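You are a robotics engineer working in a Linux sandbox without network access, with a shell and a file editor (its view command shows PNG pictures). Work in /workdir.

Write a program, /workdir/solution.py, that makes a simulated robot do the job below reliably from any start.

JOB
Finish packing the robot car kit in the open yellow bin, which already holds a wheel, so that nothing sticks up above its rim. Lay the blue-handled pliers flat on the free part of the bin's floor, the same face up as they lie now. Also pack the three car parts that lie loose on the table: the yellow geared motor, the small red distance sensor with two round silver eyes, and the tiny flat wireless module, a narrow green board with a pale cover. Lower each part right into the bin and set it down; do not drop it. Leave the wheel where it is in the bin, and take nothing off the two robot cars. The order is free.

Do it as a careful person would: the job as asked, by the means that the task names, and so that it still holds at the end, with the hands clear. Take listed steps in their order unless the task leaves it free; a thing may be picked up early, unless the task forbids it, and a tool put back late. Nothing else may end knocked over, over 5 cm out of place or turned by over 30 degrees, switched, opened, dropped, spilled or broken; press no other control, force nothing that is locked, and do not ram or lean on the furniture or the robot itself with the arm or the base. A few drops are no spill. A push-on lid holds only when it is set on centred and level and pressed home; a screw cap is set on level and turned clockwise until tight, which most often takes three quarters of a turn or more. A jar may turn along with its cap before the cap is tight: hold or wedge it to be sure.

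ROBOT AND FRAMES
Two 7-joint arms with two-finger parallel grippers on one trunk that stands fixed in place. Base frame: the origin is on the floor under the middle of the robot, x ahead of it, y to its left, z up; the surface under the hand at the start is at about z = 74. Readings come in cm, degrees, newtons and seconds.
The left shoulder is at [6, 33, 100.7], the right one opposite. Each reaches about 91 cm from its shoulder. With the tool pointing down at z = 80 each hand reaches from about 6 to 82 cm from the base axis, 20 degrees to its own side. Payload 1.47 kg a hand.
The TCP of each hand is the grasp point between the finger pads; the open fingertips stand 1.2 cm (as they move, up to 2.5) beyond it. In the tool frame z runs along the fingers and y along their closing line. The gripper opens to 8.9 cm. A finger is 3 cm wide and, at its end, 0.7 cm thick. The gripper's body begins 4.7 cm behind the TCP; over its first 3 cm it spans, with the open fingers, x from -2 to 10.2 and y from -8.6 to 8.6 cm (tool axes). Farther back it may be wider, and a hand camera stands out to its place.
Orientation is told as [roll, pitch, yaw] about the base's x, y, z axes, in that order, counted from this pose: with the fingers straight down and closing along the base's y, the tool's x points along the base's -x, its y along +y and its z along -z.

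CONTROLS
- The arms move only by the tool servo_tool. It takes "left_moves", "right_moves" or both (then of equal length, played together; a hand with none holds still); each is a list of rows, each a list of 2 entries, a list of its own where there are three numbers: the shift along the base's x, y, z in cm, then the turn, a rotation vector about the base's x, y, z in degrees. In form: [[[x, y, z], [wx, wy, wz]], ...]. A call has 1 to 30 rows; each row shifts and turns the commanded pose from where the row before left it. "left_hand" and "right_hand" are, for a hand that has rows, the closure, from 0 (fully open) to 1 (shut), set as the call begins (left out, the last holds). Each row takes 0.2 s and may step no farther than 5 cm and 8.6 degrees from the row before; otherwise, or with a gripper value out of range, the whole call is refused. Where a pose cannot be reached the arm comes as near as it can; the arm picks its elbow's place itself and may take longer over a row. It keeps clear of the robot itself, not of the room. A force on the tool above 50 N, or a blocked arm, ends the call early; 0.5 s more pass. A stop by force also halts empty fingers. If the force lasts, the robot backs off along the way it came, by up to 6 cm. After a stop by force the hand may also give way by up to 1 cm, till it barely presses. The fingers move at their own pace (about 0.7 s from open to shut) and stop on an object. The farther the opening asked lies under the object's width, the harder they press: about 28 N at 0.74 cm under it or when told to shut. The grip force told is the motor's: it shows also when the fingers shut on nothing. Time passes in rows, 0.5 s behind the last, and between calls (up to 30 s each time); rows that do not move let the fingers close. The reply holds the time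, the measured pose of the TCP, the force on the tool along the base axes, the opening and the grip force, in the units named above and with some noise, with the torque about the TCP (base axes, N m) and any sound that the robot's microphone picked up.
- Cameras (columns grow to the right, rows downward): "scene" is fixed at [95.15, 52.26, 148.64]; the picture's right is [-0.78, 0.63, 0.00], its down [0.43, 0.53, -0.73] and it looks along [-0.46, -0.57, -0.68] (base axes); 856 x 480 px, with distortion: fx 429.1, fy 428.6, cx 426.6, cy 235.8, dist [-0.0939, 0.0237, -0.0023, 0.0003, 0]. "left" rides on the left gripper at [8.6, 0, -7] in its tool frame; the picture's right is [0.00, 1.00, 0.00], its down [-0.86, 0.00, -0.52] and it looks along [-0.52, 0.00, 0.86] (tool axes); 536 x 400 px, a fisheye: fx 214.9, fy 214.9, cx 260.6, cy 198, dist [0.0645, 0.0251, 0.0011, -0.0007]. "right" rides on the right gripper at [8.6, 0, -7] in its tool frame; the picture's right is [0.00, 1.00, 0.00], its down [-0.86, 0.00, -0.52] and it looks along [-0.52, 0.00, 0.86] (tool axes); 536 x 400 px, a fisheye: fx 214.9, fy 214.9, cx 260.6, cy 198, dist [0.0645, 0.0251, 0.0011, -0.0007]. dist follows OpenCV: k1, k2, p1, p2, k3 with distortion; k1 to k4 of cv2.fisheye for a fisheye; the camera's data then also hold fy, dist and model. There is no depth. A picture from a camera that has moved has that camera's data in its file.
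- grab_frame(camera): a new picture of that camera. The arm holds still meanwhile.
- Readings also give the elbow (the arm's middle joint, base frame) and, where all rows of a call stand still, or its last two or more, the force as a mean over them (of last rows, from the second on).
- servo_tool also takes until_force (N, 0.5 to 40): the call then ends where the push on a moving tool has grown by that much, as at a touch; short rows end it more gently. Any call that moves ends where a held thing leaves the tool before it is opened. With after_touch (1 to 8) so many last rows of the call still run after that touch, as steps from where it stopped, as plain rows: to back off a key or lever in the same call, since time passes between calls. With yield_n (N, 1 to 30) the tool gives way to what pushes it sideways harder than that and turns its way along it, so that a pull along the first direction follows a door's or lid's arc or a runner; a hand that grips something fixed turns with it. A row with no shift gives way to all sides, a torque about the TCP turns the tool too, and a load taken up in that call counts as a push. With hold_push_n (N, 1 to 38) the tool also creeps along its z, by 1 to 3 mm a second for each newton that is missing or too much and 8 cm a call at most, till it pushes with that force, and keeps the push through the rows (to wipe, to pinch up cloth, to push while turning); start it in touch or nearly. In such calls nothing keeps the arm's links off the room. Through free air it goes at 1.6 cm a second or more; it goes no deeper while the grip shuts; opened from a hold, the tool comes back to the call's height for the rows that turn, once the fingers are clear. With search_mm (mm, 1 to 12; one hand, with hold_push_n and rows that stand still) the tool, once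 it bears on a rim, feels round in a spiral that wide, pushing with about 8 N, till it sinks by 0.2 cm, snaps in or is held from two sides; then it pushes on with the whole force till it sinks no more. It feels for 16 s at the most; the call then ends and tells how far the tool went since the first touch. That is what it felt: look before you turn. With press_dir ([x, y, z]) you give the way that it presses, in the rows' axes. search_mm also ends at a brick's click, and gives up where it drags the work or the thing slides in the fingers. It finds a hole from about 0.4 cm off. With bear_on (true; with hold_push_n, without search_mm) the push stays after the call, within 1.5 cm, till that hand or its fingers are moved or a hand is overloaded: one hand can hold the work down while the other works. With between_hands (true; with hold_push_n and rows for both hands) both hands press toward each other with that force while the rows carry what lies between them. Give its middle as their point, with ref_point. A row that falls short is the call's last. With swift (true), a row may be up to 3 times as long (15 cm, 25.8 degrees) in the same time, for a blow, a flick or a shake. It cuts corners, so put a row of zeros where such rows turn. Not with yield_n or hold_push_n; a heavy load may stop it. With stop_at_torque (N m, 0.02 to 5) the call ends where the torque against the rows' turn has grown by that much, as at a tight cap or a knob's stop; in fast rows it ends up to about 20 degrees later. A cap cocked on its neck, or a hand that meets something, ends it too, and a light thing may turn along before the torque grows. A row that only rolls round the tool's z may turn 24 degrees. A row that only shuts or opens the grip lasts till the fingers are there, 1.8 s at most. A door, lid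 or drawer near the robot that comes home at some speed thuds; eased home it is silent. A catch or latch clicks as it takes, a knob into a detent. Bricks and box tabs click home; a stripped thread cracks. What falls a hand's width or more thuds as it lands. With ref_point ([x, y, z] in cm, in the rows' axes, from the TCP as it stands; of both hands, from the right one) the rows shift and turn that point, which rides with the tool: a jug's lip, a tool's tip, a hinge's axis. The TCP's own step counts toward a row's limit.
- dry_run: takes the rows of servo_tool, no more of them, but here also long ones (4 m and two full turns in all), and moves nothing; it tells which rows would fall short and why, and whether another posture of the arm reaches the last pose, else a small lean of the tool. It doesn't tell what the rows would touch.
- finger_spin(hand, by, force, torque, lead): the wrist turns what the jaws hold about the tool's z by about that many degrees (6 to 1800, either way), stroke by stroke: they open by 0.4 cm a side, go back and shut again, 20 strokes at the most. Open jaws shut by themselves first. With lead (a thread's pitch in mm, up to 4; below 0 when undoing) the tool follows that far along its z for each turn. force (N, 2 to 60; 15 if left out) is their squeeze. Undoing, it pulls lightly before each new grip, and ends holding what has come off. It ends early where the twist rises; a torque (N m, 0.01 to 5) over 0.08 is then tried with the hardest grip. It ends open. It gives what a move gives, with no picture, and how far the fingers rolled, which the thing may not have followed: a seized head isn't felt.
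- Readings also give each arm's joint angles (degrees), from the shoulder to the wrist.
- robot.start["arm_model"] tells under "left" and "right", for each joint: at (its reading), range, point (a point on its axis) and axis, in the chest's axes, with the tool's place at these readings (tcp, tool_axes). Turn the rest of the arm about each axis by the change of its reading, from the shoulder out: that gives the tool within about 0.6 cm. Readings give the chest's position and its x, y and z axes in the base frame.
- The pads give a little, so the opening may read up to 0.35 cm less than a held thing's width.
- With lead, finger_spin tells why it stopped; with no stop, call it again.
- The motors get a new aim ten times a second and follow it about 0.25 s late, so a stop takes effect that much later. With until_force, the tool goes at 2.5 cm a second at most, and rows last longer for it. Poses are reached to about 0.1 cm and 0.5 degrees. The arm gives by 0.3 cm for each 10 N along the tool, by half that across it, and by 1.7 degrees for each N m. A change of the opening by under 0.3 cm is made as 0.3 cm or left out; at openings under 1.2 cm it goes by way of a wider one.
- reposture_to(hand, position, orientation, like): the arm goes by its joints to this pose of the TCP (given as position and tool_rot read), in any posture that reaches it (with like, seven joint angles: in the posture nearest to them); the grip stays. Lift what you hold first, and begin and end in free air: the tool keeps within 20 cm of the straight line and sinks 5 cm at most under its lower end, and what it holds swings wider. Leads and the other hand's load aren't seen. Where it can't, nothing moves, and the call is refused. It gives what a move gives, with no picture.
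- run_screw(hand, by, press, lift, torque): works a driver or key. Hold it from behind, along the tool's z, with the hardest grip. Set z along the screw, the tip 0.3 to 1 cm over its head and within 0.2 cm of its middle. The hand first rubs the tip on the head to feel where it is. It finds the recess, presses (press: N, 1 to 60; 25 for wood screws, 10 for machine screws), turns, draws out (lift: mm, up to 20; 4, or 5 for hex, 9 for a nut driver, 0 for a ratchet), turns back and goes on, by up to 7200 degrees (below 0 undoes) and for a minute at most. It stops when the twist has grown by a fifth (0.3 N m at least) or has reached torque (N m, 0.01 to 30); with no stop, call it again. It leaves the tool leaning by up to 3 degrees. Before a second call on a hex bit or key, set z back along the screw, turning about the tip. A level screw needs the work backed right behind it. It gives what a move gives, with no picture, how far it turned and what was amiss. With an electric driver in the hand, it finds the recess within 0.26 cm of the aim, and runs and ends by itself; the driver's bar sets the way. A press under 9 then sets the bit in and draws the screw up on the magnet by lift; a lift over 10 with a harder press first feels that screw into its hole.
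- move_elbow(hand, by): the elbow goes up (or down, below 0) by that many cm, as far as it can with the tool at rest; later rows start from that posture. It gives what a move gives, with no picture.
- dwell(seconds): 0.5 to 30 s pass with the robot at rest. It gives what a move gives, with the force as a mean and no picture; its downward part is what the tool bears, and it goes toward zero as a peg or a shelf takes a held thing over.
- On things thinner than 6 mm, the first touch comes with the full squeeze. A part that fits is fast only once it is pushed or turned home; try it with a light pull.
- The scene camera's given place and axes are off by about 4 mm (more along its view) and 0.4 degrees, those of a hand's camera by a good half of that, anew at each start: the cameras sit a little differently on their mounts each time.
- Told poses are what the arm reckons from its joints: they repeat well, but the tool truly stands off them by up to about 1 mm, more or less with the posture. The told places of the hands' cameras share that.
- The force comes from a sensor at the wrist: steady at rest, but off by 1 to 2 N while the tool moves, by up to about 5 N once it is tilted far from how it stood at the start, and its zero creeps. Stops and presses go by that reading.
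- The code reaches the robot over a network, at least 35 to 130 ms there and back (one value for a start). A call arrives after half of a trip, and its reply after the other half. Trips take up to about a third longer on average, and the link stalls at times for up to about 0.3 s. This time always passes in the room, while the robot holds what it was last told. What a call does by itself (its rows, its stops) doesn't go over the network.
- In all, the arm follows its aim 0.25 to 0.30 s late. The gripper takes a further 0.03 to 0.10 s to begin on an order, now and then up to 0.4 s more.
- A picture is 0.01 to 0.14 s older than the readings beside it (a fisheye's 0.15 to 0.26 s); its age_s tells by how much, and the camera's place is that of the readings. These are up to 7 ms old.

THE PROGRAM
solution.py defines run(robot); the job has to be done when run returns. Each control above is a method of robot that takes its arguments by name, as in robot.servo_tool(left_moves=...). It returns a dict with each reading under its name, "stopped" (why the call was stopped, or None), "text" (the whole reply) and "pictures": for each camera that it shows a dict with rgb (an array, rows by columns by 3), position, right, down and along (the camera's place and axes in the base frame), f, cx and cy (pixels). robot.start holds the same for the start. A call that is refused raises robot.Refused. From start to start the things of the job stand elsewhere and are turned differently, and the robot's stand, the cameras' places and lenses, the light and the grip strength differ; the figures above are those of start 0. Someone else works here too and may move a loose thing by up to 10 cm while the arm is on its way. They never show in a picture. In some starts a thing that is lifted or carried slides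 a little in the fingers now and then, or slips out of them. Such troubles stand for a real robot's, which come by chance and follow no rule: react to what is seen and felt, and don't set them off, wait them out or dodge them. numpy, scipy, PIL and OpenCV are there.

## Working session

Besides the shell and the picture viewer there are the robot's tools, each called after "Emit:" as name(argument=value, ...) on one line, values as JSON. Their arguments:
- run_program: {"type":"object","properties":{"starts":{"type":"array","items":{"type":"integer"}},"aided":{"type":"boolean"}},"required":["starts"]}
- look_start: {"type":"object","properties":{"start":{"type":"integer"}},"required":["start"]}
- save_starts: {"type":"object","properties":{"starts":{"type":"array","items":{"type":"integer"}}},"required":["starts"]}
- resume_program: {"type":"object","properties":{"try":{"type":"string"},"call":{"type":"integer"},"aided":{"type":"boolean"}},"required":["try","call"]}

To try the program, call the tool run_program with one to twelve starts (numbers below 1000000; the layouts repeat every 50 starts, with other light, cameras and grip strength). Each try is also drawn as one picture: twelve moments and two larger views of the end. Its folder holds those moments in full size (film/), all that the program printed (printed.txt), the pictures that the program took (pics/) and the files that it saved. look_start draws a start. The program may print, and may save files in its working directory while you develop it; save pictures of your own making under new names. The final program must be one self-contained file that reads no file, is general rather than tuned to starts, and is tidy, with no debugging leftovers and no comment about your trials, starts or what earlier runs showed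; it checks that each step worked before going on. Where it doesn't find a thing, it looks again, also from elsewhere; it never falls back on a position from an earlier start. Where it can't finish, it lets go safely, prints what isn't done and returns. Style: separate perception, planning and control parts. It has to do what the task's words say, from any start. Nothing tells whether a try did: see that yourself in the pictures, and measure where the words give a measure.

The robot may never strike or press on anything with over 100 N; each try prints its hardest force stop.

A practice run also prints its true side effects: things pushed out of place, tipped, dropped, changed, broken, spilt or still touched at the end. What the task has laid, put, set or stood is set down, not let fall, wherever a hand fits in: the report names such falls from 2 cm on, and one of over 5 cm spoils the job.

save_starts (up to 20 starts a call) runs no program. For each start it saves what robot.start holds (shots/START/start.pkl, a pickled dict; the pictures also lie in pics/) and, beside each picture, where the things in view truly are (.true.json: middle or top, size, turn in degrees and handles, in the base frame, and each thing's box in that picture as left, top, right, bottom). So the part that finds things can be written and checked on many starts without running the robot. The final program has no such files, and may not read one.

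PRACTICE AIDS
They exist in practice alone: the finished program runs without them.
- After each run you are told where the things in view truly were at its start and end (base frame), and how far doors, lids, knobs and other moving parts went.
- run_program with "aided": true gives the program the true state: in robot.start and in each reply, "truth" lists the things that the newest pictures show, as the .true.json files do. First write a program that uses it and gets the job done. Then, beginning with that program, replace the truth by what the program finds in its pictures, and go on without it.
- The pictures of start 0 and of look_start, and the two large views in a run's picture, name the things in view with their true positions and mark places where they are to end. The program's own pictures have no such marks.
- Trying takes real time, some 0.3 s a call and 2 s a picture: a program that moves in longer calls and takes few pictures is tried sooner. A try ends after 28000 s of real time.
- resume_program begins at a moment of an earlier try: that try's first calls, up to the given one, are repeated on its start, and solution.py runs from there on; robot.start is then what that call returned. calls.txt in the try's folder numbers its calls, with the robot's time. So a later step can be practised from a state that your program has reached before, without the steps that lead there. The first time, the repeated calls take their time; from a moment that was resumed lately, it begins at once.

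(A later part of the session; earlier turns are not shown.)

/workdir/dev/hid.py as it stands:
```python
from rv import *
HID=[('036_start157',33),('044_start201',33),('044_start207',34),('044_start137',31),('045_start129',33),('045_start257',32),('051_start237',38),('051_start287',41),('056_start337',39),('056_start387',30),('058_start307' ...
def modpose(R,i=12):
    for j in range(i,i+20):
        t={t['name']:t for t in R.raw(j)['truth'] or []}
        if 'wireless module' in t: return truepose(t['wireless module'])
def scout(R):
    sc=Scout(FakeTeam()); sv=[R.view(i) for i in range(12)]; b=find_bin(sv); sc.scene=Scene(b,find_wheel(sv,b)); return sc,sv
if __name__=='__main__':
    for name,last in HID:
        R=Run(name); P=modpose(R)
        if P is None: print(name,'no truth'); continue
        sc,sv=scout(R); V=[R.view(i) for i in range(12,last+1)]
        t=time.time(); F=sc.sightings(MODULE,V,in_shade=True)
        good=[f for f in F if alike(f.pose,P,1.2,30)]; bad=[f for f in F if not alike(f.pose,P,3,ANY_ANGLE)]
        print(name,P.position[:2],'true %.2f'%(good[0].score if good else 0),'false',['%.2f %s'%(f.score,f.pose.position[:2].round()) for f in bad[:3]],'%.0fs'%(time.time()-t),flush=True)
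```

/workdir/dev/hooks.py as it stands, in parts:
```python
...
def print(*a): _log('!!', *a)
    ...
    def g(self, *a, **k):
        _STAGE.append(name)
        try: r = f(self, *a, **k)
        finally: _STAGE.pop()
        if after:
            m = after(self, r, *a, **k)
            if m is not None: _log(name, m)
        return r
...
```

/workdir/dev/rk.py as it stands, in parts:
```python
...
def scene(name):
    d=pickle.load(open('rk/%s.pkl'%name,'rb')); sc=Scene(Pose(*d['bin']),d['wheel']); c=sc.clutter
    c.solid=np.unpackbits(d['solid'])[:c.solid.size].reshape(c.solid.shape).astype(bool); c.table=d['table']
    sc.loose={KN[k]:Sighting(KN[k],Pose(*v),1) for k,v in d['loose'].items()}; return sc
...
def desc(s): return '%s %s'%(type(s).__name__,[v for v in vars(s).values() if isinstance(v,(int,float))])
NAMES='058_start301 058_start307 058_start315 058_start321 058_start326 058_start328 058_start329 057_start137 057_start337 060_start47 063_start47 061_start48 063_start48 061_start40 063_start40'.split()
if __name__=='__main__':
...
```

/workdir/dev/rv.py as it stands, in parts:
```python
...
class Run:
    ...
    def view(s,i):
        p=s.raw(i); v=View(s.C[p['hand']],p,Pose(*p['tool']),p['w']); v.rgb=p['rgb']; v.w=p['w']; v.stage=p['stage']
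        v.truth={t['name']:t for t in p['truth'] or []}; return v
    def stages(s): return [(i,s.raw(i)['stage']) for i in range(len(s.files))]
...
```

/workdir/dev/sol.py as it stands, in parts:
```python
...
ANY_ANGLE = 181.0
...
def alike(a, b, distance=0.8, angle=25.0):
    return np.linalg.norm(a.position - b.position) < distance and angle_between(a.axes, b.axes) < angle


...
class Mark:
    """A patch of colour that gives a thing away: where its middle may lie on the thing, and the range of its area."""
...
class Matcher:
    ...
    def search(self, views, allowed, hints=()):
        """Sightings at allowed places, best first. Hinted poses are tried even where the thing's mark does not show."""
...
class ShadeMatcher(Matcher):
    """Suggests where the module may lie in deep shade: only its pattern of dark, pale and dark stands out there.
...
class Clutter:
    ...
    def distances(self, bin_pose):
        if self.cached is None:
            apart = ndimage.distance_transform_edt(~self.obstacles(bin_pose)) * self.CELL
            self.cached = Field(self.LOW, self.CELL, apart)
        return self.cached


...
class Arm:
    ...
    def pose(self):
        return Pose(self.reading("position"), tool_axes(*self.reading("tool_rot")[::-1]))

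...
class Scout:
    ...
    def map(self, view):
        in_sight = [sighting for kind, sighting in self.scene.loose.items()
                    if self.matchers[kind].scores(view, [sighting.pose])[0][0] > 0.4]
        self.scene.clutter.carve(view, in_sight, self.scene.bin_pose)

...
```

View /workdir/pics/a.png

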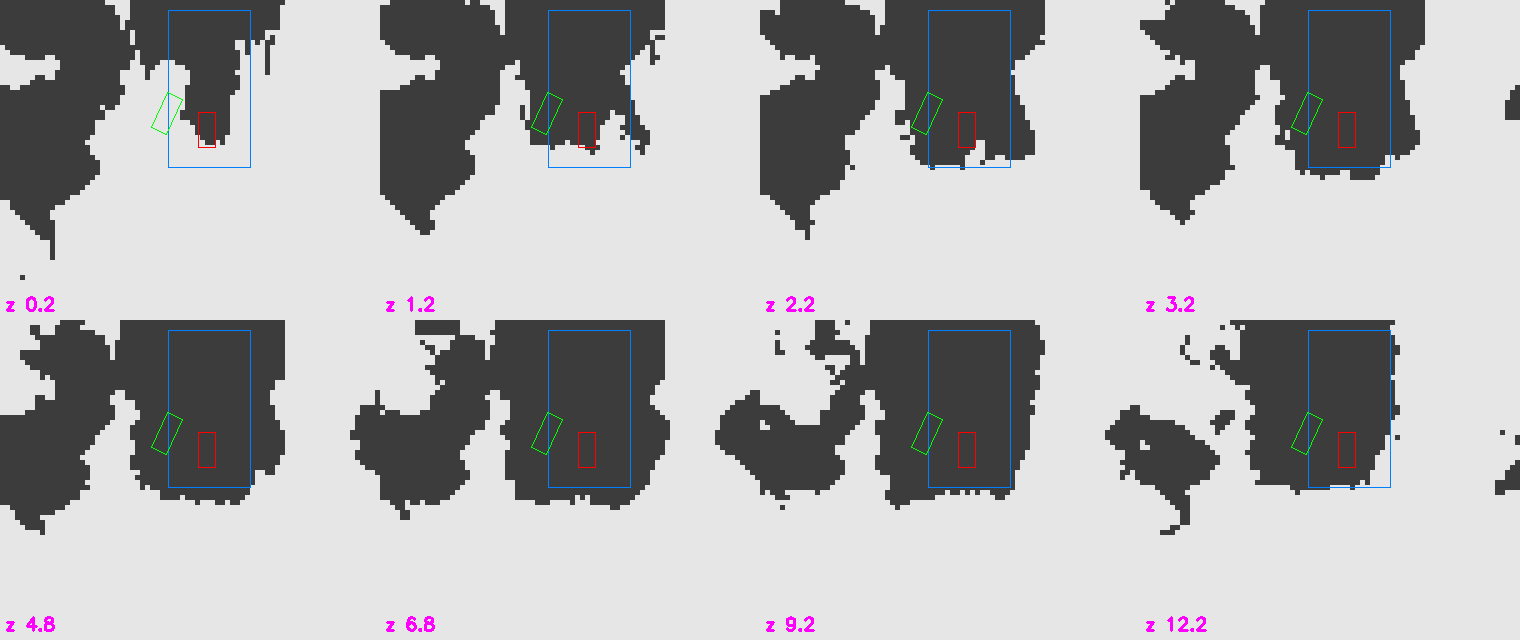

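```bash
cd /workdir/dev; cat > t_y5.py <<'E'
from hid import *
for name in ('063_start40','063_start47','063_start48'):
    R=Run(name); P=modpose(R); sc,sv=scout(R); B=sc.scene.bin_pose.position
    for v in sv: sc.map(v)
    L=[R.view(i) for i,s in R.stages() if s=='low']; L=[v for v in L if v.pose.position[2]>82.5]
    D=sc.scene.clutter.distances(sc.scene.bin_pose); ok=lambda p: D((p*[1,1,0]+[0,0,80])[None])[0]<1.5
    for pts in ([(-1.35,0,0)],[(-1.35,0,0),(0,0,0)],[(-1.35,0,0),(0,0,0),(0,.7,0),(0,-.7,0)]):
      for area in ((0.4,4.0),(0.3,6)):
        S=ShadeMatcher(); S.kind=replace(S.kind,mark=Mark('dark',pts,area))
        for tag,V in (('z10',L),('few',[L[i] for i in (1,2,3,5)])):
            t=time.time(); F=S.search(V,ok); G=[]
            for f in F:
                if not any(alike(f.pose,g.pose,1.0,ANY_ANGLE) for g in G): G.append(f)
            print(name[-2:],len(pts),area,tag,['%s%.2f %s'%('*'*int(alike(f.pose,P,1.5,ANY_ANGLE)),f.score,(f.pose.position-B)[:2].round()) for f in G[:5]],'%.0fs'%(time.time()-t))
E
python3 t_y5.py
```

```text
40 1 (0.4, 4.0) z10 ['0.74 [52. -0.]', '0.70 [45. 17.]', '0.67 [51.  3.]', '0.67 [ 51. -15.]', '0.66 [52. 16.]'] 2s
40 1 (0.4, 4.0) few ['0.71 [51. -0.]', '0.71 [45. 17.]', '0.66 [52.  2.]', '0.64 [ 51. -15.]', '0.63 [43. 30.]'] 1s
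40 1 (0.3, 6) z10 ['0.74 [52. -0.]', '0.70 [45. 17.]', '0.67 [51.  3.]', '0.67 [ 51. -15.]', '0.66 [42. 20.]'] 2s
40 1 (0.3, 6) few ['0.71 [51. -0.]', '0.71 [45. 17.]', '0.66 [52.  2.]', '0.64 [42. 20.]', '0.64 [49.  4.]'] 1s
40 2 (0.4, 4.0) z10 ['0.74 [52. -0.]', '0.70 [45. 17.]', '0.67 [51.  3.]', '0.67 [ 51. -15.]', '0.66 [52. 16.]'] 2s
40 2 (0.4, 4.0) few ['0.71 [51. -0.]', '0.71 [45. 17.]', '0.66 [52.  2.]', '0.64 [ 51. -15.]', '0.63 [43. 30.]'] 1s
40 2 (0.3, 6) z10 ['0.74 [52. -0.]', '0.70 [45. 17.]', '0.67 [51.  3.]', '0.67 [ 51. -15.]', '0.66 [54. 14.]'] 2s
40 2 (0.3, 6) few ['0.71 [51. -0.]', '0.71 [45. 17.]', '0.66 [52.  2.]', '0.64 [42. 20.]', '0.64 [49.  4.]'] 1s
40 4 (0.4, 4.0) z10 ['0.74 [52. -0.]', '0.70 [45. 17.]', '0.67 [51.  3.]', '0.67 [ 51. -15.]', '0.66 [52. 16.]'] 2s
40 4 (0.4, 4.0) few ['0.71 [51. -0.]', '0.71 [45. 17.]', '0.66 [52.  2.]', '0.64 [ 51. -15.]', '0.63 [43. 30.]'] 1s
40 4 (0.3, 6) z10 ['0.74 [52. -0.]', '0.70 [45. 17.]', '0.68 [54. 14.]', '0.67 [51.  3.]', '0.67 [ 51. -15.]'] 2s
40 4 (0.3, 6) few ['0.71 [51. -0.]', '0.71 [45. 17.]', '0.66 [52.  2.]', '0.64 [42. 20.]', '0.64 [49.  4.]'] 1s
47 1 (0.4, 4.0) z10 ['0.75 [52. 10.]', '0.70 [45. 17.]', '0.68 [ 51. -15.]', '0.68 [43. 31.]', '0.64 [55. 14.]'] 2s
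47 1 (0.4, 4.0) few ['0.70 [45. 17.]', '0.66 [ 51. -16.]', '0.62 [43. 30.]', '0.59 [44. 20.]', '0.57 [54. 15.]'] 1s
47 1 (0.3, 6) z10 ['0.75 [52. 10.]', '0.70 [45. 17.]', '0.68 [ 51. -15.]', '0.68 [43. 31.]', '0.67 [52. 16.]'] 2s
47 1 (0.3, 6) few ['0.70 [45. 17.]', '0.66 [ 51. -16.]', '0.63 [52. 16.]', '0.62 [ 44. -21.]', '0.62 [42. 20.]'] 1s
47 2 (0.4, 4.0) z10 ['0.75 [52. 10.]', '0.70 [45. 17.]', '0.68 [ 51. -15.]', '0.68 [43. 31.]', '0.62 [ 44. -21.]'] 2s
47 2 (0.4, 4.0) few ['0.70 [45. 17.]', '0.66 [ 51. -16.]', '0.62 [43. 30.]', '0.59 [44. 20.]', '0.57 [54. 15.]'] 1s
47 2 (0.3, 6) z10 ['0.75 [52. 10.]', '0.70 [45. 17.]', '0.68 [ 51. -15.]', '0.68 [43. 31.]', '0.67 [52. 16.]'] 2s
47 2 (0.3, 6) few ['0.70 [45. 17.]', '0.66 [ 51. -16.]', '0.63 [52. 16.]', '0.63 [50.  6.]', '0.62 [ 44. -21.]'] 1s
47 4 (0.4, 4.0) z10 ['0.75 [52. 10.]', '0.70 [45. 17.]', '0.68 [ 51. -15.]', '0.68 [43. 31.]', '0.63 [54. 14.]'] 2s
47 4 (0.4, 4.0) few ['0.70 [45. 17.]', '0.66 [ 51. -16.]', '0.62 [43. 30.]', '0.59 [44. 20.]', '0.57 [54. 15.]'] 1s
47 4 (0.3, 6) z10 ['0.75 [52. 10.]', '0.70 [45. 17.]', '0.68 [ 51. -15.]', '0.68 [43. 31.]', '0.67 [52. 16.]'] 2s
47 4 (0.3, 6) few ['0.70 [45. 17.]', '0.66 [ 51. -16.]', '0.63 [52. 16.]', '0.63 [50.  6.]', '0.62 [ 44. -21.]'] 2s
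48 1 (0.4, 4.0) z10 ['*0.79 [51. 10.]', '0.73 [50. 11.]', '0.71 [45. 17.]', '0.67 [ 51. -16.]', '0.66 [42. 31.]'] 2s
48 1 (0.4, 4.0) few ['*0.75 [51. 10.]', '0.70 [45. 17.]', '0.66 [ 51. -15.]', '0.63 [43. 31.]', '0.62 [50.  5.]'] 2s
48 1 (0.3, 6) z10 ['*0.79 [51. 10.]', '0.73 [50. 11.]', '0.71 [45. 17.]', '0.67 [ 51. -16.]', '0.66 [42. 31.]'] 2s
48 1 (0.3, 6) few ['*0.75 [51. 10.]', '0.70 [45. 17.]', '0.66 [ 51. -15.]', '0.63 [42. 20.]', '0.63 [43. 31.]'] 2s
48 2 (0.4, 4.0) z10 ['*0.79 [51. 10.]', '0.73 [50. 11.]', '0.71 [45. 17.]', '0.67 [ 51. -16.]', '0.66 [42. 31.]'] 2s
48 2 (0.4, 4.0) few ['*0.75 [51. 10.]', '0.70 [45. 17.]', '0.66 [ 51. -15.]', '0.63 [43. 31.]', '0.61 [49.  4.]'] 2s
48 2 (0.3, 6) z10 ['*0.79 [51. 10.]', '0.73 [50. 11.]', '0.71 [45. 17.]', '0.67 [ 51. -16.]', '0.67 [54. 14.]'] 2s
48 2 (0.3, 6) few ['*0.75 [51. 10.]', '0.70 [45. 17.]', '0.66 [ 51. -15.]', '0.63 [42. 20.]', '0.63 [43. 31.]'] 2s
48 4 (0.4, 4.0) z10 ['*0.79 [51. 10.]', '0.73 [50. 11.]', '0.71 [45. 17.]', '0.67 [ 51. -16.]', '0.66 [42. 31.]'] 2s
48 4 (0.4, 4.0) few ['*0.75 [51. 10.]', '0.70 [45. 17.]', '0.66 [ 51. -15.]', '0.65 [39. 21.]', '0.63 [43. 31.]'] 2s
48 4 (0.3, 6) z10 ['*0.79 [51. 10.]', '0.73 [50. 11.]', '0.71 [45. 17.]', '0.67 [ 51. -16.]', '0.67 [54. 14.]'] 2s
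48 4 (0.3, 6) few ['*0.75 [51. 10.]', '0.70 [45. 17.]', '0.66 [ 51. -15.]', '0.65 [39. 21.]', '0.63 [42. 20.]'] 2s
```

```bash
cd /workdir && wc -l src/*.py && cat try.sh build.sh && ls runs | tail -30
```

```text
    21 src/a_head.py
   198 src/b_geometry.py
   144 src/bb_things.py
   152 src/c_view.py
   256 src/d_match.py
    95 src/e_bin.py
   189 src/f_space.py
   647 src/g_plan.py
   687 src/h_control.py
  2389 total
#!/bin/bash
cd /workdir; ./build.sh; cat dev/sol.py dev/hooks.py > solution.py; python3 -c "import solution"
#!/bin/bash
cd /workdir; export LC_ALL=C; cat src/[a-z]*_*.py > ${1:-dev/sol.py}
059_start40
059_start41
059_start42
059_start43
059_start44
059_start45
059_start46
059_start47
059_start48
059_start49
060_start40
060_start42
060_start46
060_start47
060_start48
061_start40
061_start42
061_start47
061_start48
061_start90
061_start97
061_start98
062_start48
063_start40
063_start47
063_start48
064_start89
065_start89
066_start89
067_start89
```

```bash
cd /workdir && cat src/h_control.py
```

```text
# ======================================================================================================
# Control
# ======================================================================================================

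class Setback(Exception):
    """A step did not work out and has to be tried afresh."""


class DeadEnd(Setback):
    """A setback that trying again will not mend."""


class Link:
    """The robot and its newest readings."""

    def __init__(self, robot):
        self.robot = robot
        self.readings = robot.start

    def call(self, control, **arguments):
        try:
            self.readings = getattr(self.robot, control)(**arguments)
        except self.robot.Refused as refusal:
            raise Setback(f"{control} was refused: {refusal}") from refusal
        return self.readings["stopped"]


class Arm:
    """One arm with its gripper, its camera and what it holds."""
    STILL = [[0.0, 0.0, 0.0], [0.0, 0.0, 0.0]]
    CREEP = 0.08

    def __init__(self, link, name):
        self.link, self.name = link, name
        self.kinematics = Kinematics(link.robot.start, name)
        self.first_picture = (link.robot.start["pictures"][name], self.pose, self.opening)
        self.camera = Camera(*self.first_picture[:2])
        self.side = np.sign(self.kinematics.shoulder[1])
        self.load = None

    def reading(self, key):
        return np.array(self.link.readings[f"{self.name}_{key}"], float)

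    @property
    def pose(self):
        return Pose(self.reading("position"), tool_axes(*self.reading("tool_rot")[::-1]))

    @property
    def joints(self):
        return np.radians(self.reading("joint angles"))

    @property
    def opening(self):
        return float(np.clip(self.reading("grip_width"), 0.0, FULL_OPENING))

    @property
    def points(self):
        return self.load.points if self.load else hand_points(round(self.opening, 1))

    def call(self, control, **arguments):
        """Use a control and make sure that the load is still there afterwards."""
        stopped = self.link.call(control, **arguments)
        if self.load and stopped:
            self.link.call("dwell", seconds=0.8)
        if self.load and self.opening < 0.25:
            self.load = None
            raise Setback("it slipped out of the fingers")
        return stopped

    def servo(self, rows, **options):
        for first in range(0, len(rows), 30):
            stopped = self.call("servo_tool", **{f"{self.name}_moves": rows[first:first + 30]}, **options)
            if stopped:
                return stopped
        return None

    def follow(self, poses, **options):
        """Go through closely spaced poses; tells why the move was cut short, if it was."""
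        rows = [[(b.position - a.position).tolist(),
                 Rotation.from_matrix(b.axes @ a.axes.T).as_rotvec(degrees=True).tolist()]
                for a, b in zip([self.pose] + poses, poses)]
        return self.servo(rows, **options)

    def travel(self, poses, **options):
        """Go through closely spaced poses and check that the tool got to the last."""
        stopped = self.follow(poses, **options)
        if not stopped and not alike(self.pose, poses[-1], 0.25, 1.2) and alike(self.pose, poses[-1], 3.0, 15.0):
            stopped = self.follow(blend(self.pose, poses[-1], 1.0), **options)
        if stopped or not alike(self.pose, poses[-1], 0.5, 2.5):
            raise Setback(stopped or "the tool did not get to its pose")

    def move(self, pose, spacing=3.5, **options):
        self.travel(blend(self.pose, pose, spacing), **options)

    def swing(self, pose):
        """Go to a pose high above the table by the joints, ending with the elbow up."""
        joints = self.kinematics.solve(pose)
        if joints is None:
            raise Setback("a pose is out of reach")
        stopped = self.call("reposture_to", hand=self.name, position=pose.position.tolist(),
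                            orientation=tool_angles(pose.axes)[::-1].tolist(), like=np.degrees(joints).tolist())
        if stopped:
            raise Setback(stopped)

    def set_opening(self, opening):
        self.servo([self.STILL] * 2, **{f"{self.name}_hand": float(np.clip(1 - opening / FULL_OPENING, 0, 1))})

    def release(self, play):
        """Open the fingers by a little and return where that leaves the thing."""
        sighting, self.load = self.load.sighting(self.pose), None
        self.set_opening(self.opening + play)
        return sighting

    def feel_down(self, depth, force):
        """Creep down until something is touched; tells whether it was."""
        rows = [[[0.0, 0.0, -self.CREEP], [0.0, 0.0, 0.0]]] * int(np.ceil(depth / self.CREEP))
        return self.servo(rows, until_force=force) is not None

    def picture(self):
        self.call("dwell", seconds=0.5)
        return self.link.robot.grab_frame(camera=self.name)["pictures"][self.name], self.pose, self.opening

    def look(self):
        return View(self.camera, *self.picture())

    def parking(self):
        return Pose(np.array([28.0, 45.0 * self.side, SAFE_Z + 10]), tool_axes(120 * self.side))


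class Team:
    """Both arms. One at a time works over the table while the other waits at the side."""

    def __init__(self, robot):
        self.link = Link(robot)
        self.arms = {name: Arm(self.link, name) for name in ("left", "right")}
        self.active = None
        self.scene = None

    def rise(self, arm):
        """Take the hand up to where it can swing freely."""
        if lowest(arm.pose, arm.points) < SAFE_Z - 0.6:
            top = self.scene and way_up(arm.kinematics, self.scene.obstacle_field(), arm.pose, arm.points, SAFE_Z)
            arm.move(top or at_height(arm.pose, arm.points, SAFE_Z))

    def park(self, arm):
        if not alike(arm.pose, arm.parking(), 2.0):
            self.rise(arm)
            arm.swing(arm.parking())

    def withdraw(self):
        for arm in self.arms.values():
            try:
                self.park(arm)
            except Setback as setback:
                print(f"The {arm.name} hand did not get clear: {setback}")

    def bring(self, arm, pose, opening):
        """Bring an empty hand to a pose high above the table."""
        for other in self.arms.values():
            if other is not arm:
                self.park(other)
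        self.active = arm
        self.rise(arm)
        if abs(arm.opening - opening) > 0.3:
            arm.set_opening(opening)
        arm.swing(pose)

    def picture_from(self, arm, place, tilts):
        """A picture with the camera high above the table, or None where the arm cannot get there."""
        pose = viewpoint(arm.kinematics, arm.camera.mount, np.r_[place[:2], TABLE_Z], tilts)
        if pose is None:
            return None
        try:
            self.bring(arm, pose, FULL_OPENING)
        except Setback:
            return None
        return arm.picture()

    def low_picture_from(self, arm, place):
        """A slanting picture from low over the table, or None where there is no room for that."""
        poses = low_viewpoint(arm.kinematics, arm.camera.mount, self.scene.obstacle_field(), np.r_[place[:2], TABLE_Z])
        if poses is None:
            return None
        try:
            self.bring(arm, poses[0], NARROW_OPENING)
            arm.move(poses[1])
        except Setback:
            return None
        return arm.picture()

    def nearest_arm(self, place):
        return min(self.arms.values(),
                   key=lambda arm: np.linalg.norm(place - arm.kinematics.shoulder) - 8 * (arm is self.active))


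class Scout:
    """Takes the pictures and keeps the scene up to date."""
    SEEN = 0.48
    SEEN_IN_BIN = 0.42

    def __init__(self, team):
        self.team = team
        self.matchers = {kind: (ModuleMatcher if kind is MODULE else Matcher)(kind) for kind in KINDS}
        self.bin_matchers = {kind: BinMatcher(kind) for kind in KINDS}
        self.scene = None

    def sweep(self, arm, shift=0.0):
        """Pictures of this arm's half of the table."""
        for x, y in ((42, 37), (63, 37), (84, 37), (84, 12), (63, 12), (42, 12)):
            picture = self.team.picture_from(arm, [x, (y + shift) * arm.side], (15, 0, 31) if x < 50 else (31, 40))
            if picture is not None:
                yield picture

    def first_views(self, arm):
        """Views of this arm's half of the table, whose pictures also serve to calibrate its camera."""
        pictures = [arm.first_picture, *self.sweep(arm)]
        arm.camera.calibrate([picture for picture, _, _ in pictures])
        return [View(arm.camera, *picture) for picture in pictures]

    def survey(self):
        """Find the bin and the things, and map the free room."""
        arms = self.team.arms.values()
        views = [view for arm in arms for view in self.first_views(arm)]
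        bin_pose = find_bin(views)
        for shift in (-8.0, 8.0):
            if bin_pose is None:
                views = [view for arm in arms for view in self.look_over(arm, shift)]
                bin_pose = find_bin(views)
        if bin_pose is None:
            raise DeadEnd("the bin is not to be seen")
        self.scene = self.team.scene = Scene(bin_pose, find_wheel(views, bin_pose))
        for kind in KINDS:
            self.note(self.sightings(kind, views), kind.sure)
        for view in views:
            self.map(view)

    def sightings(self, kind, views, expected=None, in_shade=False):
        """Where on the table the views may show a thing, best first; in the bin, if it is expected there."""
        in_bin = expected and self.scene.in_bin(expected.position)
        matcher = (self.bin_matchers if in_bin else self.matchers)[kind]

        def allowed(place):
            if in_bin:
                return self.scene.on_bin_floor(place)
            return not self.scene.in_bin(place) and (not expected or np.linalg.norm(place - expected.position) < 16)

        if expected:
            x, y, yaw = *expected.position[:2], bearing(expected.axes[:, 0])
            return matcher.search(views, allowed, [kind.resting(x, y, yaw, roll, matcher.LEVEL) for roll in kind.rolls])
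        hints = ShadeMatcher().hints(views, allowed) if in_shade and kind is MODULE else []
        return matcher.search(views, allowed, hints)

    def note(self, sightings, least):
        """Enter the best of the sightings in the scene if it scores high enough; tells whether it did."""
        if not sightings or sightings[0].score < least:
            return False
        self.scene.loose[sightings[0].kind] = sightings[0]
        return True

    def recognise(self, kind, views, expected):
        """Enter a thing if the views show it about where it is expected or, beyond doubt, a little way off."""
        def near(sighting):
            return alike(sighting.pose, expected, 3.0, ANY_ANGLE)

        found = [sighting for sighting in self.sightings(kind, views, expected)
                 if near(sighting) or sighting.score >= kind.sure]
        found.sort(key=lambda sighting: -sighting.score - 0.1 * near(sighting) - 0.06 * alike(sighting.pose, expected))
        return self.note(found, self.SEEN)

    def map(self, view):
        in_sight = [sighting for kind, sighting in self.scene.loose.items()
                    if self.matchers[kind].scores(view, [sighting.pose])[0][0] > 0.4]
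        self.scene.clutter.carve(view, in_sight, self.scene.bin_pose)

    def look_over(self, arm, shift=0.0):
        return (View(arm.camera, *picture) for picture in self.sweep(arm, shift))

    def look_into_bin(self):
        """Views from above the bin, one at a time."""
        for offset in ((0, -4), (0, 4), (0, -11), (6, -2)):
            picture = self.team.picture_from(self.team.active, self.scene.bin_pose.apply([*offset, 0]), (31, 15, 0))
            if picture is not None:
                yield View(self.team.active.camera, *picture)

    def look_around(self, place):
        """Views from above and about a place, one at a time."""
        arm = self.team.nearest_arm(place)
        axes = turn(bearing(place - arm.kinematics.shoulder))
        for offset in ((0, 0), (6, 9), (6, -9), (-10, 8), (-10, -8), (12, 0)):
            picture = self.team.picture_from(arm, place + axes @ [*offset, 0], (31, 45, 15, 0))
            if picture is not None:
                view = View(arm.camera, *picture)
                self.map(view)
                yield view

    def look_low(self, places):
        """Views from low over those of the places where there is room, one at a time."""
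        for place in places:
            arm = self.team.nearest_arm(place)
            picture = self.team.low_picture_from(arm, place)
            if picture is not None:
                view = View(arm.camera, *picture)
                self.map(view)
                yield view

    def look_closely(self, place):
        """Low views of a place from the sides that face the robot."""
        axes = turn(bearing(place - self.team.nearest_arm(place).kinematics.shoulder))
        offsets = ((-15, 0), (-11, 8), (-11, -8), (-9, 0), (-5, 5), (-5, -5))
        return self.look_low(place + axes @ [*offset, 0] for offset in offsets)

    def look_past(self, place):
        """Low views of a place past the clutter that may hide it."""
        return self.look_low(open_sides(self.scene.clutter.distances(self.scene.bin_pose), place))

    def look_under(self):
        """Low views of the edges of the tall clutter, which may hide something."""
        places = lattice(steps(40, -40, 10), steps(50, 80, 10), [TABLE_Z])[:, [1, 0, 2]]
        return self.look_low(places[self.scene.clutter.distances(self.scene.bin_pose)(places + [14, 0, 8]) < 1.0])

    def locate(self, kind):
        """Look for a thing until sure of it: where it was last, all over the table, under the clutter's edges,
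        and at last closely at each of the likeliest places."""
        last = self.scene.loose.get(kind)
        if last and last.score:
            return
        views = []
        for look in (self.look_around, self.look_past) if last else ():
            views += itertools.islice(look(last.pose.position), 3)
            if views and self.recognise(kind, views, last.pose):
                return
        for arm in sorted(self.team.arms.values(), key=lambda arm: arm is not self.team.active):
            views += self.look_over(arm)
            if self.note(self.sightings(kind, views), kind.sure):
                return
        views += self.look_under()
        likely = []
        for sighting in self.sightings(kind, views, in_shade=True):
            if self.note([sighting], kind.sure):
                return
            if len(likely) < 3 and all(np.linalg.norm(sighting.pose.position - place) > 5 for place in likely):
                likely.append(sighting.pose.position)
        for place in likely:
            views += itertools.islice(self.look_past(place), 3)
        if not self.note(self.sightings(kind, views, in_shade=True), 0.95 * kind.sure):
< truncated lines 348-378 >
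...view], carried.pose)
        slide = found.pose.position - carried.pose.position
        if found.score > 0.65 and np.linalg.norm(slide) > 0.9:
            arm.load = replace(arm.load, held=arm.pose.inverse() @ carried.pose.shifted(slide))

    def see_in_bin(self, kind, views):
        """Enter where in the bin the views show a thing; tells whether they do."""
        scene = self.scene
        expected = scene.bin_pose @ scene.packed[kind] if kind in scene.packed else scene.bin_pose
        found = self.sightings(kind, views, expected)
        if not found or found[0].score < self.SEEN_IN_BIN:
            return False
        scene.packed[kind] = scene.bin_pose.inverse() @ found[0].pose
        return True

    def confirm(self, kind):
        """Look into the bin for a thing that has left the hand, and note what has to be taken up again."""
        scene, views = self.scene, []
        scene.loose.pop(kind, None)
        for view in self.look_into_bin():
            views.append(view)
            if self.see_in_bin(kind, views):
                for other in [other for other in scene.packed if other is not kind]:
                    self.see_in_bin(other, views)
                if kind is PLIERS and not scene.lies_clear(kind):
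                    scene.loose[kind] = Sighting(kind, scene.bin_pose @ scene.packed[kind], 1.0)
                return
        if kind in scene.packed:
            if self.note(self.sightings(kind, list(self.look_over(self.team.active))), kind.sure):
                del scene.packed[kind]
            else:
                print(f"{kind.name}: it was set down in the bin, but is not to be seen there")


class Packer:
    """Handles one thing at a time: picks it up, carries it and sets it down."""
    TRIES = 6
    HARMLESS_PUSH = 1.3

    def __init__(self, team, scout):
        self.team, self.scout, self.scene = team, scout, scout.scene
        self.shunned = {kind: [] for kind in KINDS}
        self.strokes = []

    @property
    def chains(self):
        return {name: arm.kinematics for name, arm in self.team.arms.items()}

    def plan(self, kind):
        """Plan a pick, looking at the thing's surroundings from more sides while they seem tight; None if they are."""
        self.scout.locate(kind)
        place = self.scene.loose[kind].pose.position
        from_above, from_low = self.scout.look_around(place), self.scout.look_closely(place)
        for views, bearable in ((from_above, 1.2), (from_above, 1.2), (from_low, 4.0), (from_low, 4.0), ((), np.inf)):
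            plan = plan_pick(self.scene, self.scene.loose[kind], self.chains, self.team.active.name, self.shunned[kind])
            if plan is not None and plan.strain + (plan.target is None) * REGRASP_COST <= bearable:
                return plan
            list(itertools.islice(views, 3))
        return None

    def close_in(self, arm, plan):
        """Bring the hand to the stand-off and return the thing's pose as seen from there."""
        grasp, kind = plan.grasp, plan.grasp.kind
        expected = self.scene.loose[kind].pose
        self.team.bring(arm, plan.entry, grasp.opening)
        arm.move(grasp.approach(expected)[0])
        view = arm.look()
        self.scene.guess(kind, expected)
        seen = self.scout.recognise(kind, [view], expected)
        thing = self.scene.loose[kind].pose
        if grasp.site.free_side:
            thing, expected = (handle_pose(view, pose, -grasp.site.free_side[1]) for pose in (thing, expected))
        if not seen or not alike(thing, expected, 1.5, 15.0):
            raise Setback("it does not lie as it did")
        self.scout.map(view)
        if grasp_room(grasp, thing, self.scene.obstacle_field(kind)) < 0.1:
            raise Setback("the hand has no room there")
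        return thing

    def pinch(self, arm, grasp, thing):
        """Go down until the fingertips touch the surface, then close on the thing and lift it a little.

        The pliers are heavy for one handle, so that is taken as deep as can be.
        """
        approach, tool = grasp.approach(thing), grasp.tool_pose(thing)
        try:
            arm.move(approach[0])
            arm.move(approach[-1], 0.5, until_force=5.0)
            touched = arm.feel_down(LAST_DESCENT + 1.0, 2.5)
            if not touched or arm.pose.position[2] > tool.position[2] + 0.3:
                raise Setback("the fingertips did not meet the surface where it should be")
            growth = (tip_reach(grasp.site.width) - tip_reach(grasp.opening)) * -tool.axes[2, 2]
            arm.servo([[[0.0, 0.0, max(growth, 0.0) + TIP_GAP * (grasp.kind is not PLIERS)], [0.0, 0.0, 0.0]]])
            arm.set_opening(0.0)
            if abs(arm.opening - grasp.site.width) > 0.55:
                raise Setback(f"the fingers closed to {arm.opening:.1f} cm")
        except Setback:
            self.scene.guess(grasp.kind, thing)
            arm.set_opening(max(grasp.opening, arm.opening + RELEASE_PLAY))
            arm.travel(through([arm.pose, arm.pose.shifted(UP * LAST_DESCENT), approach[0]], 1.0))
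            raise
        load = grasp.load(thing)
        held = arm.pose.inverse() @ tool @ load.held
        arm.load = replace(load, held=held.shifted([0, -held.apply(grasp.site.point)[1], 0]), width=arm.opening)
        del self.scene.loose[grasp.kind]
        self.scene.packed.pop(grasp.kind, None)
        raised = arm.pose.shifted(UP * 0.4)
        arm.travel(through([arm.pose, raised, lift_off(self.scene.obstacle_field(), arm.load, raised)], 1.0))

    def carry(self, arm, goal):
        poses = plan_carry(self.scene, arm.kinematics, arm.load, arm.pose, arm.joints, goal)
        if poses is not None:
            arm.travel(poses)
            return
        top = way_up(arm.kinematics, self.scene.obstacle_field(), goal, arm.points, SAFE_Z)
        if top is None:
            raise Setback("there is no clear way to carry it")
        self.team.rise(arm)
        arm.swing(top)
        if arm.load.site.free_side:
            arm.travel(through([arm.pose, arm.load.cradled(top), top]))
        arm.move(goal, 3.0)

    def lower(self, arm, pose, depth):
        """Lower the load until it bears on something. If that is not near the pose, take it up again."""
        start = arm.pose
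        touched = (arm.follow(blend(start, pose.shifted(UP * 1.2), 0.5), until_force=5.0)
                   or arm.feel_down(1.2 + depth, 3.0))
        if touched and arm.pose.position[2] < pose.position[2] + 1.3:
            return True
        arm.move(start, 2.0)
        return False

    def stow(self, arm, plan):
        """Carry the load into the bin, set it down and take the hand out."""
        self.carry(arm, over_bin(self.scene.bin_pose @ plan.target, arm.points))
        shunned = []
        for _ in range(3):
            self.scout.measure_over_bin(arm)
            target = plan_set_down(self.scene, arm.kinematics, arm.load, arm.pose, plan.level, shunned)
            if target is None:
                break
            pose = self.scene.bin_pose @ target
            if not alike(arm.pose, over_bin(pose, arm.points), 3.0, 20.0):
                self.carry(arm, over_bin(pose, arm.points))
            arm.move(over_bin(pose, arm.points))
            if self.lower(arm, pose, plan.level + 0.8):
                sighting = arm.release(RELEASE_PLAY)
                self.scene.packed[sighting.kind] = self.scene.bin_pose.inverse() @ sighting.pose
                arm.move(over_bin(arm.pose, arm.points), 1.0)
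                return
            shunned.append(target)
        raise Setback("it could not be set down in the bin")

    def put_on_table(self, arm, tools, suits=None):
        """Set the load down at an open place near one of the given tool poses, where it can be taken anew."""
        pose = open_place(self.scene, arm.kinematics, arm.load, tools, suits)
        if pose is None:
            raise Setback("there is no open place for it")
        self.carry(arm, pose.shifted(UP * 4.0))
        if not self.lower(arm, pose, 1.2):
            raise Setback("it did not come to rest on the table")
        sighting = arm.release(1.0 if arm.load.kind is PLIERS else 2.0)
        self.scene.guess(sighting.kind, sighting.pose)
        arm.move(arm.pose.shifted(UP * 0.5 - arm.pose.axes[:, 2] * STAND_OFF), 2.0)

    def let_go(self, arm, tool):
        """Get rid of the load without letting it fall: on the open table, turned as it lay or as it is held now,
        else on whatever is below."""
        turned = turn(tool_angles(arm.pose.axes)[0] - tool_angles(tool.axes)[0]) @ tool.axes
        for near in (tool, Pose(arm.pose.position, turned)):
            if arm.load:
                with contextlib.suppress(Setback):
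                    self.put_on_table(arm, [near])
        if arm.load:
            start = arm.pose
            arm.follow(blend(start, at_height(start, arm.points, TABLE_Z - 1.0), 0.3), until_force=3.0)
            arm.release(RELEASE_PLAY)
            arm.move(start, 2.0)

    def go_gently(self, arm, poses, place):
        """Go through poses in short steps, and back again if the clutter about the place starts to move along."""
        pushed = self.scout.watch(place)
        limit = max(self.HARMLESS_PUSH, pushed() + 0.4)
        way = [arm.pose] + through([arm.pose] + poses, 0.35)
        for index in range(1, len(way), 2):
            try:
                arm.travel(way[index:index + 2], until_force=6.0)
                if pushed() > limit:
                    raise Setback("they push the clutter along")
            except Setback:
                arm.travel(through([arm.pose] + way[index - 1::-1], 0.4))
                raise

    def rake(self, arm, stroke):
        """Make a stroke with the held pliers. They give a little in the fingers as their jaws meet the table."""
        self.carry(arm, stroke.tool_poses(arm.load)[0].shifted(UP * 2.5))
        self.scout.measure_load(arm)
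        tools = stroke.tool_poses(arm.load)
        start = tools[0]
        arm.move(start.shifted(UP * 1.5))
        arm.follow(blend(arm.pose, start.shifted(-0.6 * UP), 0.15), until_force=4.0)
        lift = UP * (arm.pose.position[2] + 0.12 - start.position[2])
        self.strokes.append(stroke)
        self.scene.guess(stroke.thing.kind, stroke.thing.pose)
        try:
            self.go_gently(arm, [tool.shifted(lift) for tool in tools], stroke.thing.pose.position)
            self.scene.guess(stroke.thing.kind, stroke.track[-1])
        finally:
            arm.move(arm.pose.shifted(UP * 2.0))

    def handle(self, plan, use):
        """Pick a thing up and use it; tells whether that worked. If it is still held then, it goes on the table."""
        arm, kind = self.team.arms[plan.hand], plan.grasp.kind
        before, worked = self.scene.loose[kind], True
        try:
            self.pinch(arm, plan.grasp, self.close_in(arm, plan))
            use(arm)
        except Setback as setback:
            print(f"{kind.name}: {setback}")
            worked = False
            if alike(self.scene.loose.get(kind, before).pose, before.pose, 1.5, 15.0):
                self.shunned[kind].append(plan.grasp)
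        if arm.load:
            self.let_go(arm, plan.grasp.tool_pose(before.pose))
        if kind in self.scene.packed or kind not in self.scene.loose:
            self.scout.confirm(kind)
        return worked

    def take(self, plan):
        """One go at a thing, which ends in the bin or at a better place on the table."""
        self.handle(plan, lambda arm: plan.target and self.stow(arm, plan))

    def pack_neighbours(self, kind):
        """Pack the parts that lie near a thing, as far as the hand has room at them."""
        place = self.scene.loose[kind].pose.position
        for other, sighting in list(self.scene.loose.items()):
            if other not in (kind, PLIERS) and np.linalg.norm(sighting.pose.position - place) < 25:
                plan = self.plan(other)
                if plan is not None:
                    self.take(plan)

    def lay_ready(self, pick, course):
        """Lay the pliers, shut, about along a course at a place where a pick has room and is within reach."""
        def suits(pliers):
            return (grasp_room(pick.grasp, pliers, obstacles) > 1.5
                    and way_in(self.chains[pick.hand], obstacles, pick.grasp, pliers) is not None)

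        def lay(arm):
            poses = [Pose(place, turn(course + swing)) for swing in (0, 25, -25, 50, -50)]
            self.put_on_table(arm, [pose @ arm.load.held.inverse() for pose in poses], suits)

        plan = self.plan(PLIERS)
        if plan is not None:
            place, obstacles = self.scene.loose[PLIERS].pose.position, self.scene.obstacle_field(PLIERS)
            self.handle(plan, lay)

    def make_room(self, kind):
        """A plan to pick a thing up. While the hand has no room at it, it is raked out with the pliers."""
        for _ in range(self.TRIES):
            plan = self.plan(kind)
            if plan is not None:
                return plan
            pushed = self.scout.watch(self.scene.loose[kind].pose.position)
            if kind is PLIERS or PLIERS in self.scene.packed or pushed() > self.HARMLESS_PUSH + 1.0:
                break
            self.pack_neighbours(kind)
            self.scout.locate(PLIERS)
            sighting = self.scene.loose[kind]
            pick, stroke = plan_rake(self.scene, sighting, self.chains, self.shunned[PLIERS], self.strokes)
            if pick is None:
                break
            if pick.entry is None or not self.handle(pick, functools.partial(self.rake, stroke=stroke)):
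                self.lay_ready(pick, stroke.course)
        raise DeadEnd("there is no room for the hand at it")

    def pack(self, kind):
        self.take(self.make_room(kind))
        return self.scene.done(kind)

    def persist(self, step, kind):
        """Repeat a step until it tells that it is done, or the thing is packed."""
        for _ in range(self.TRIES):
            try:
                if self.scene.done(kind) or step(kind):
                    return
            except Setback as setback:
                print(f"{kind.name}: {setback}")
                if isinstance(setback, DeadEnd):
                    return

    def pack_all(self):
        """The pliers may be needed as a rake, so the parts that go in after them are checked for room first."""
        for kind in KINDS[KINDS.index(PLIERS) + 1:]:
            self.persist(self.make_room, kind)
        for kind in KINDS:
            self.persist(self.pack, kind)


def run(robot):
    team = Team(robot)
    scout = Scout(team)
    try:
        scout.survey()
        Packer(team, scout).pack_all()
    except Setback as setback:
        print(f"Stopped: {setback}")
    team.withdraw()
    left = [kind.name for kind in KINDS if not (scout.scene and scout.scene.done(kind))]
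    print("Not done: " + ", ".join(left) if left else "Everything is packed.")
```

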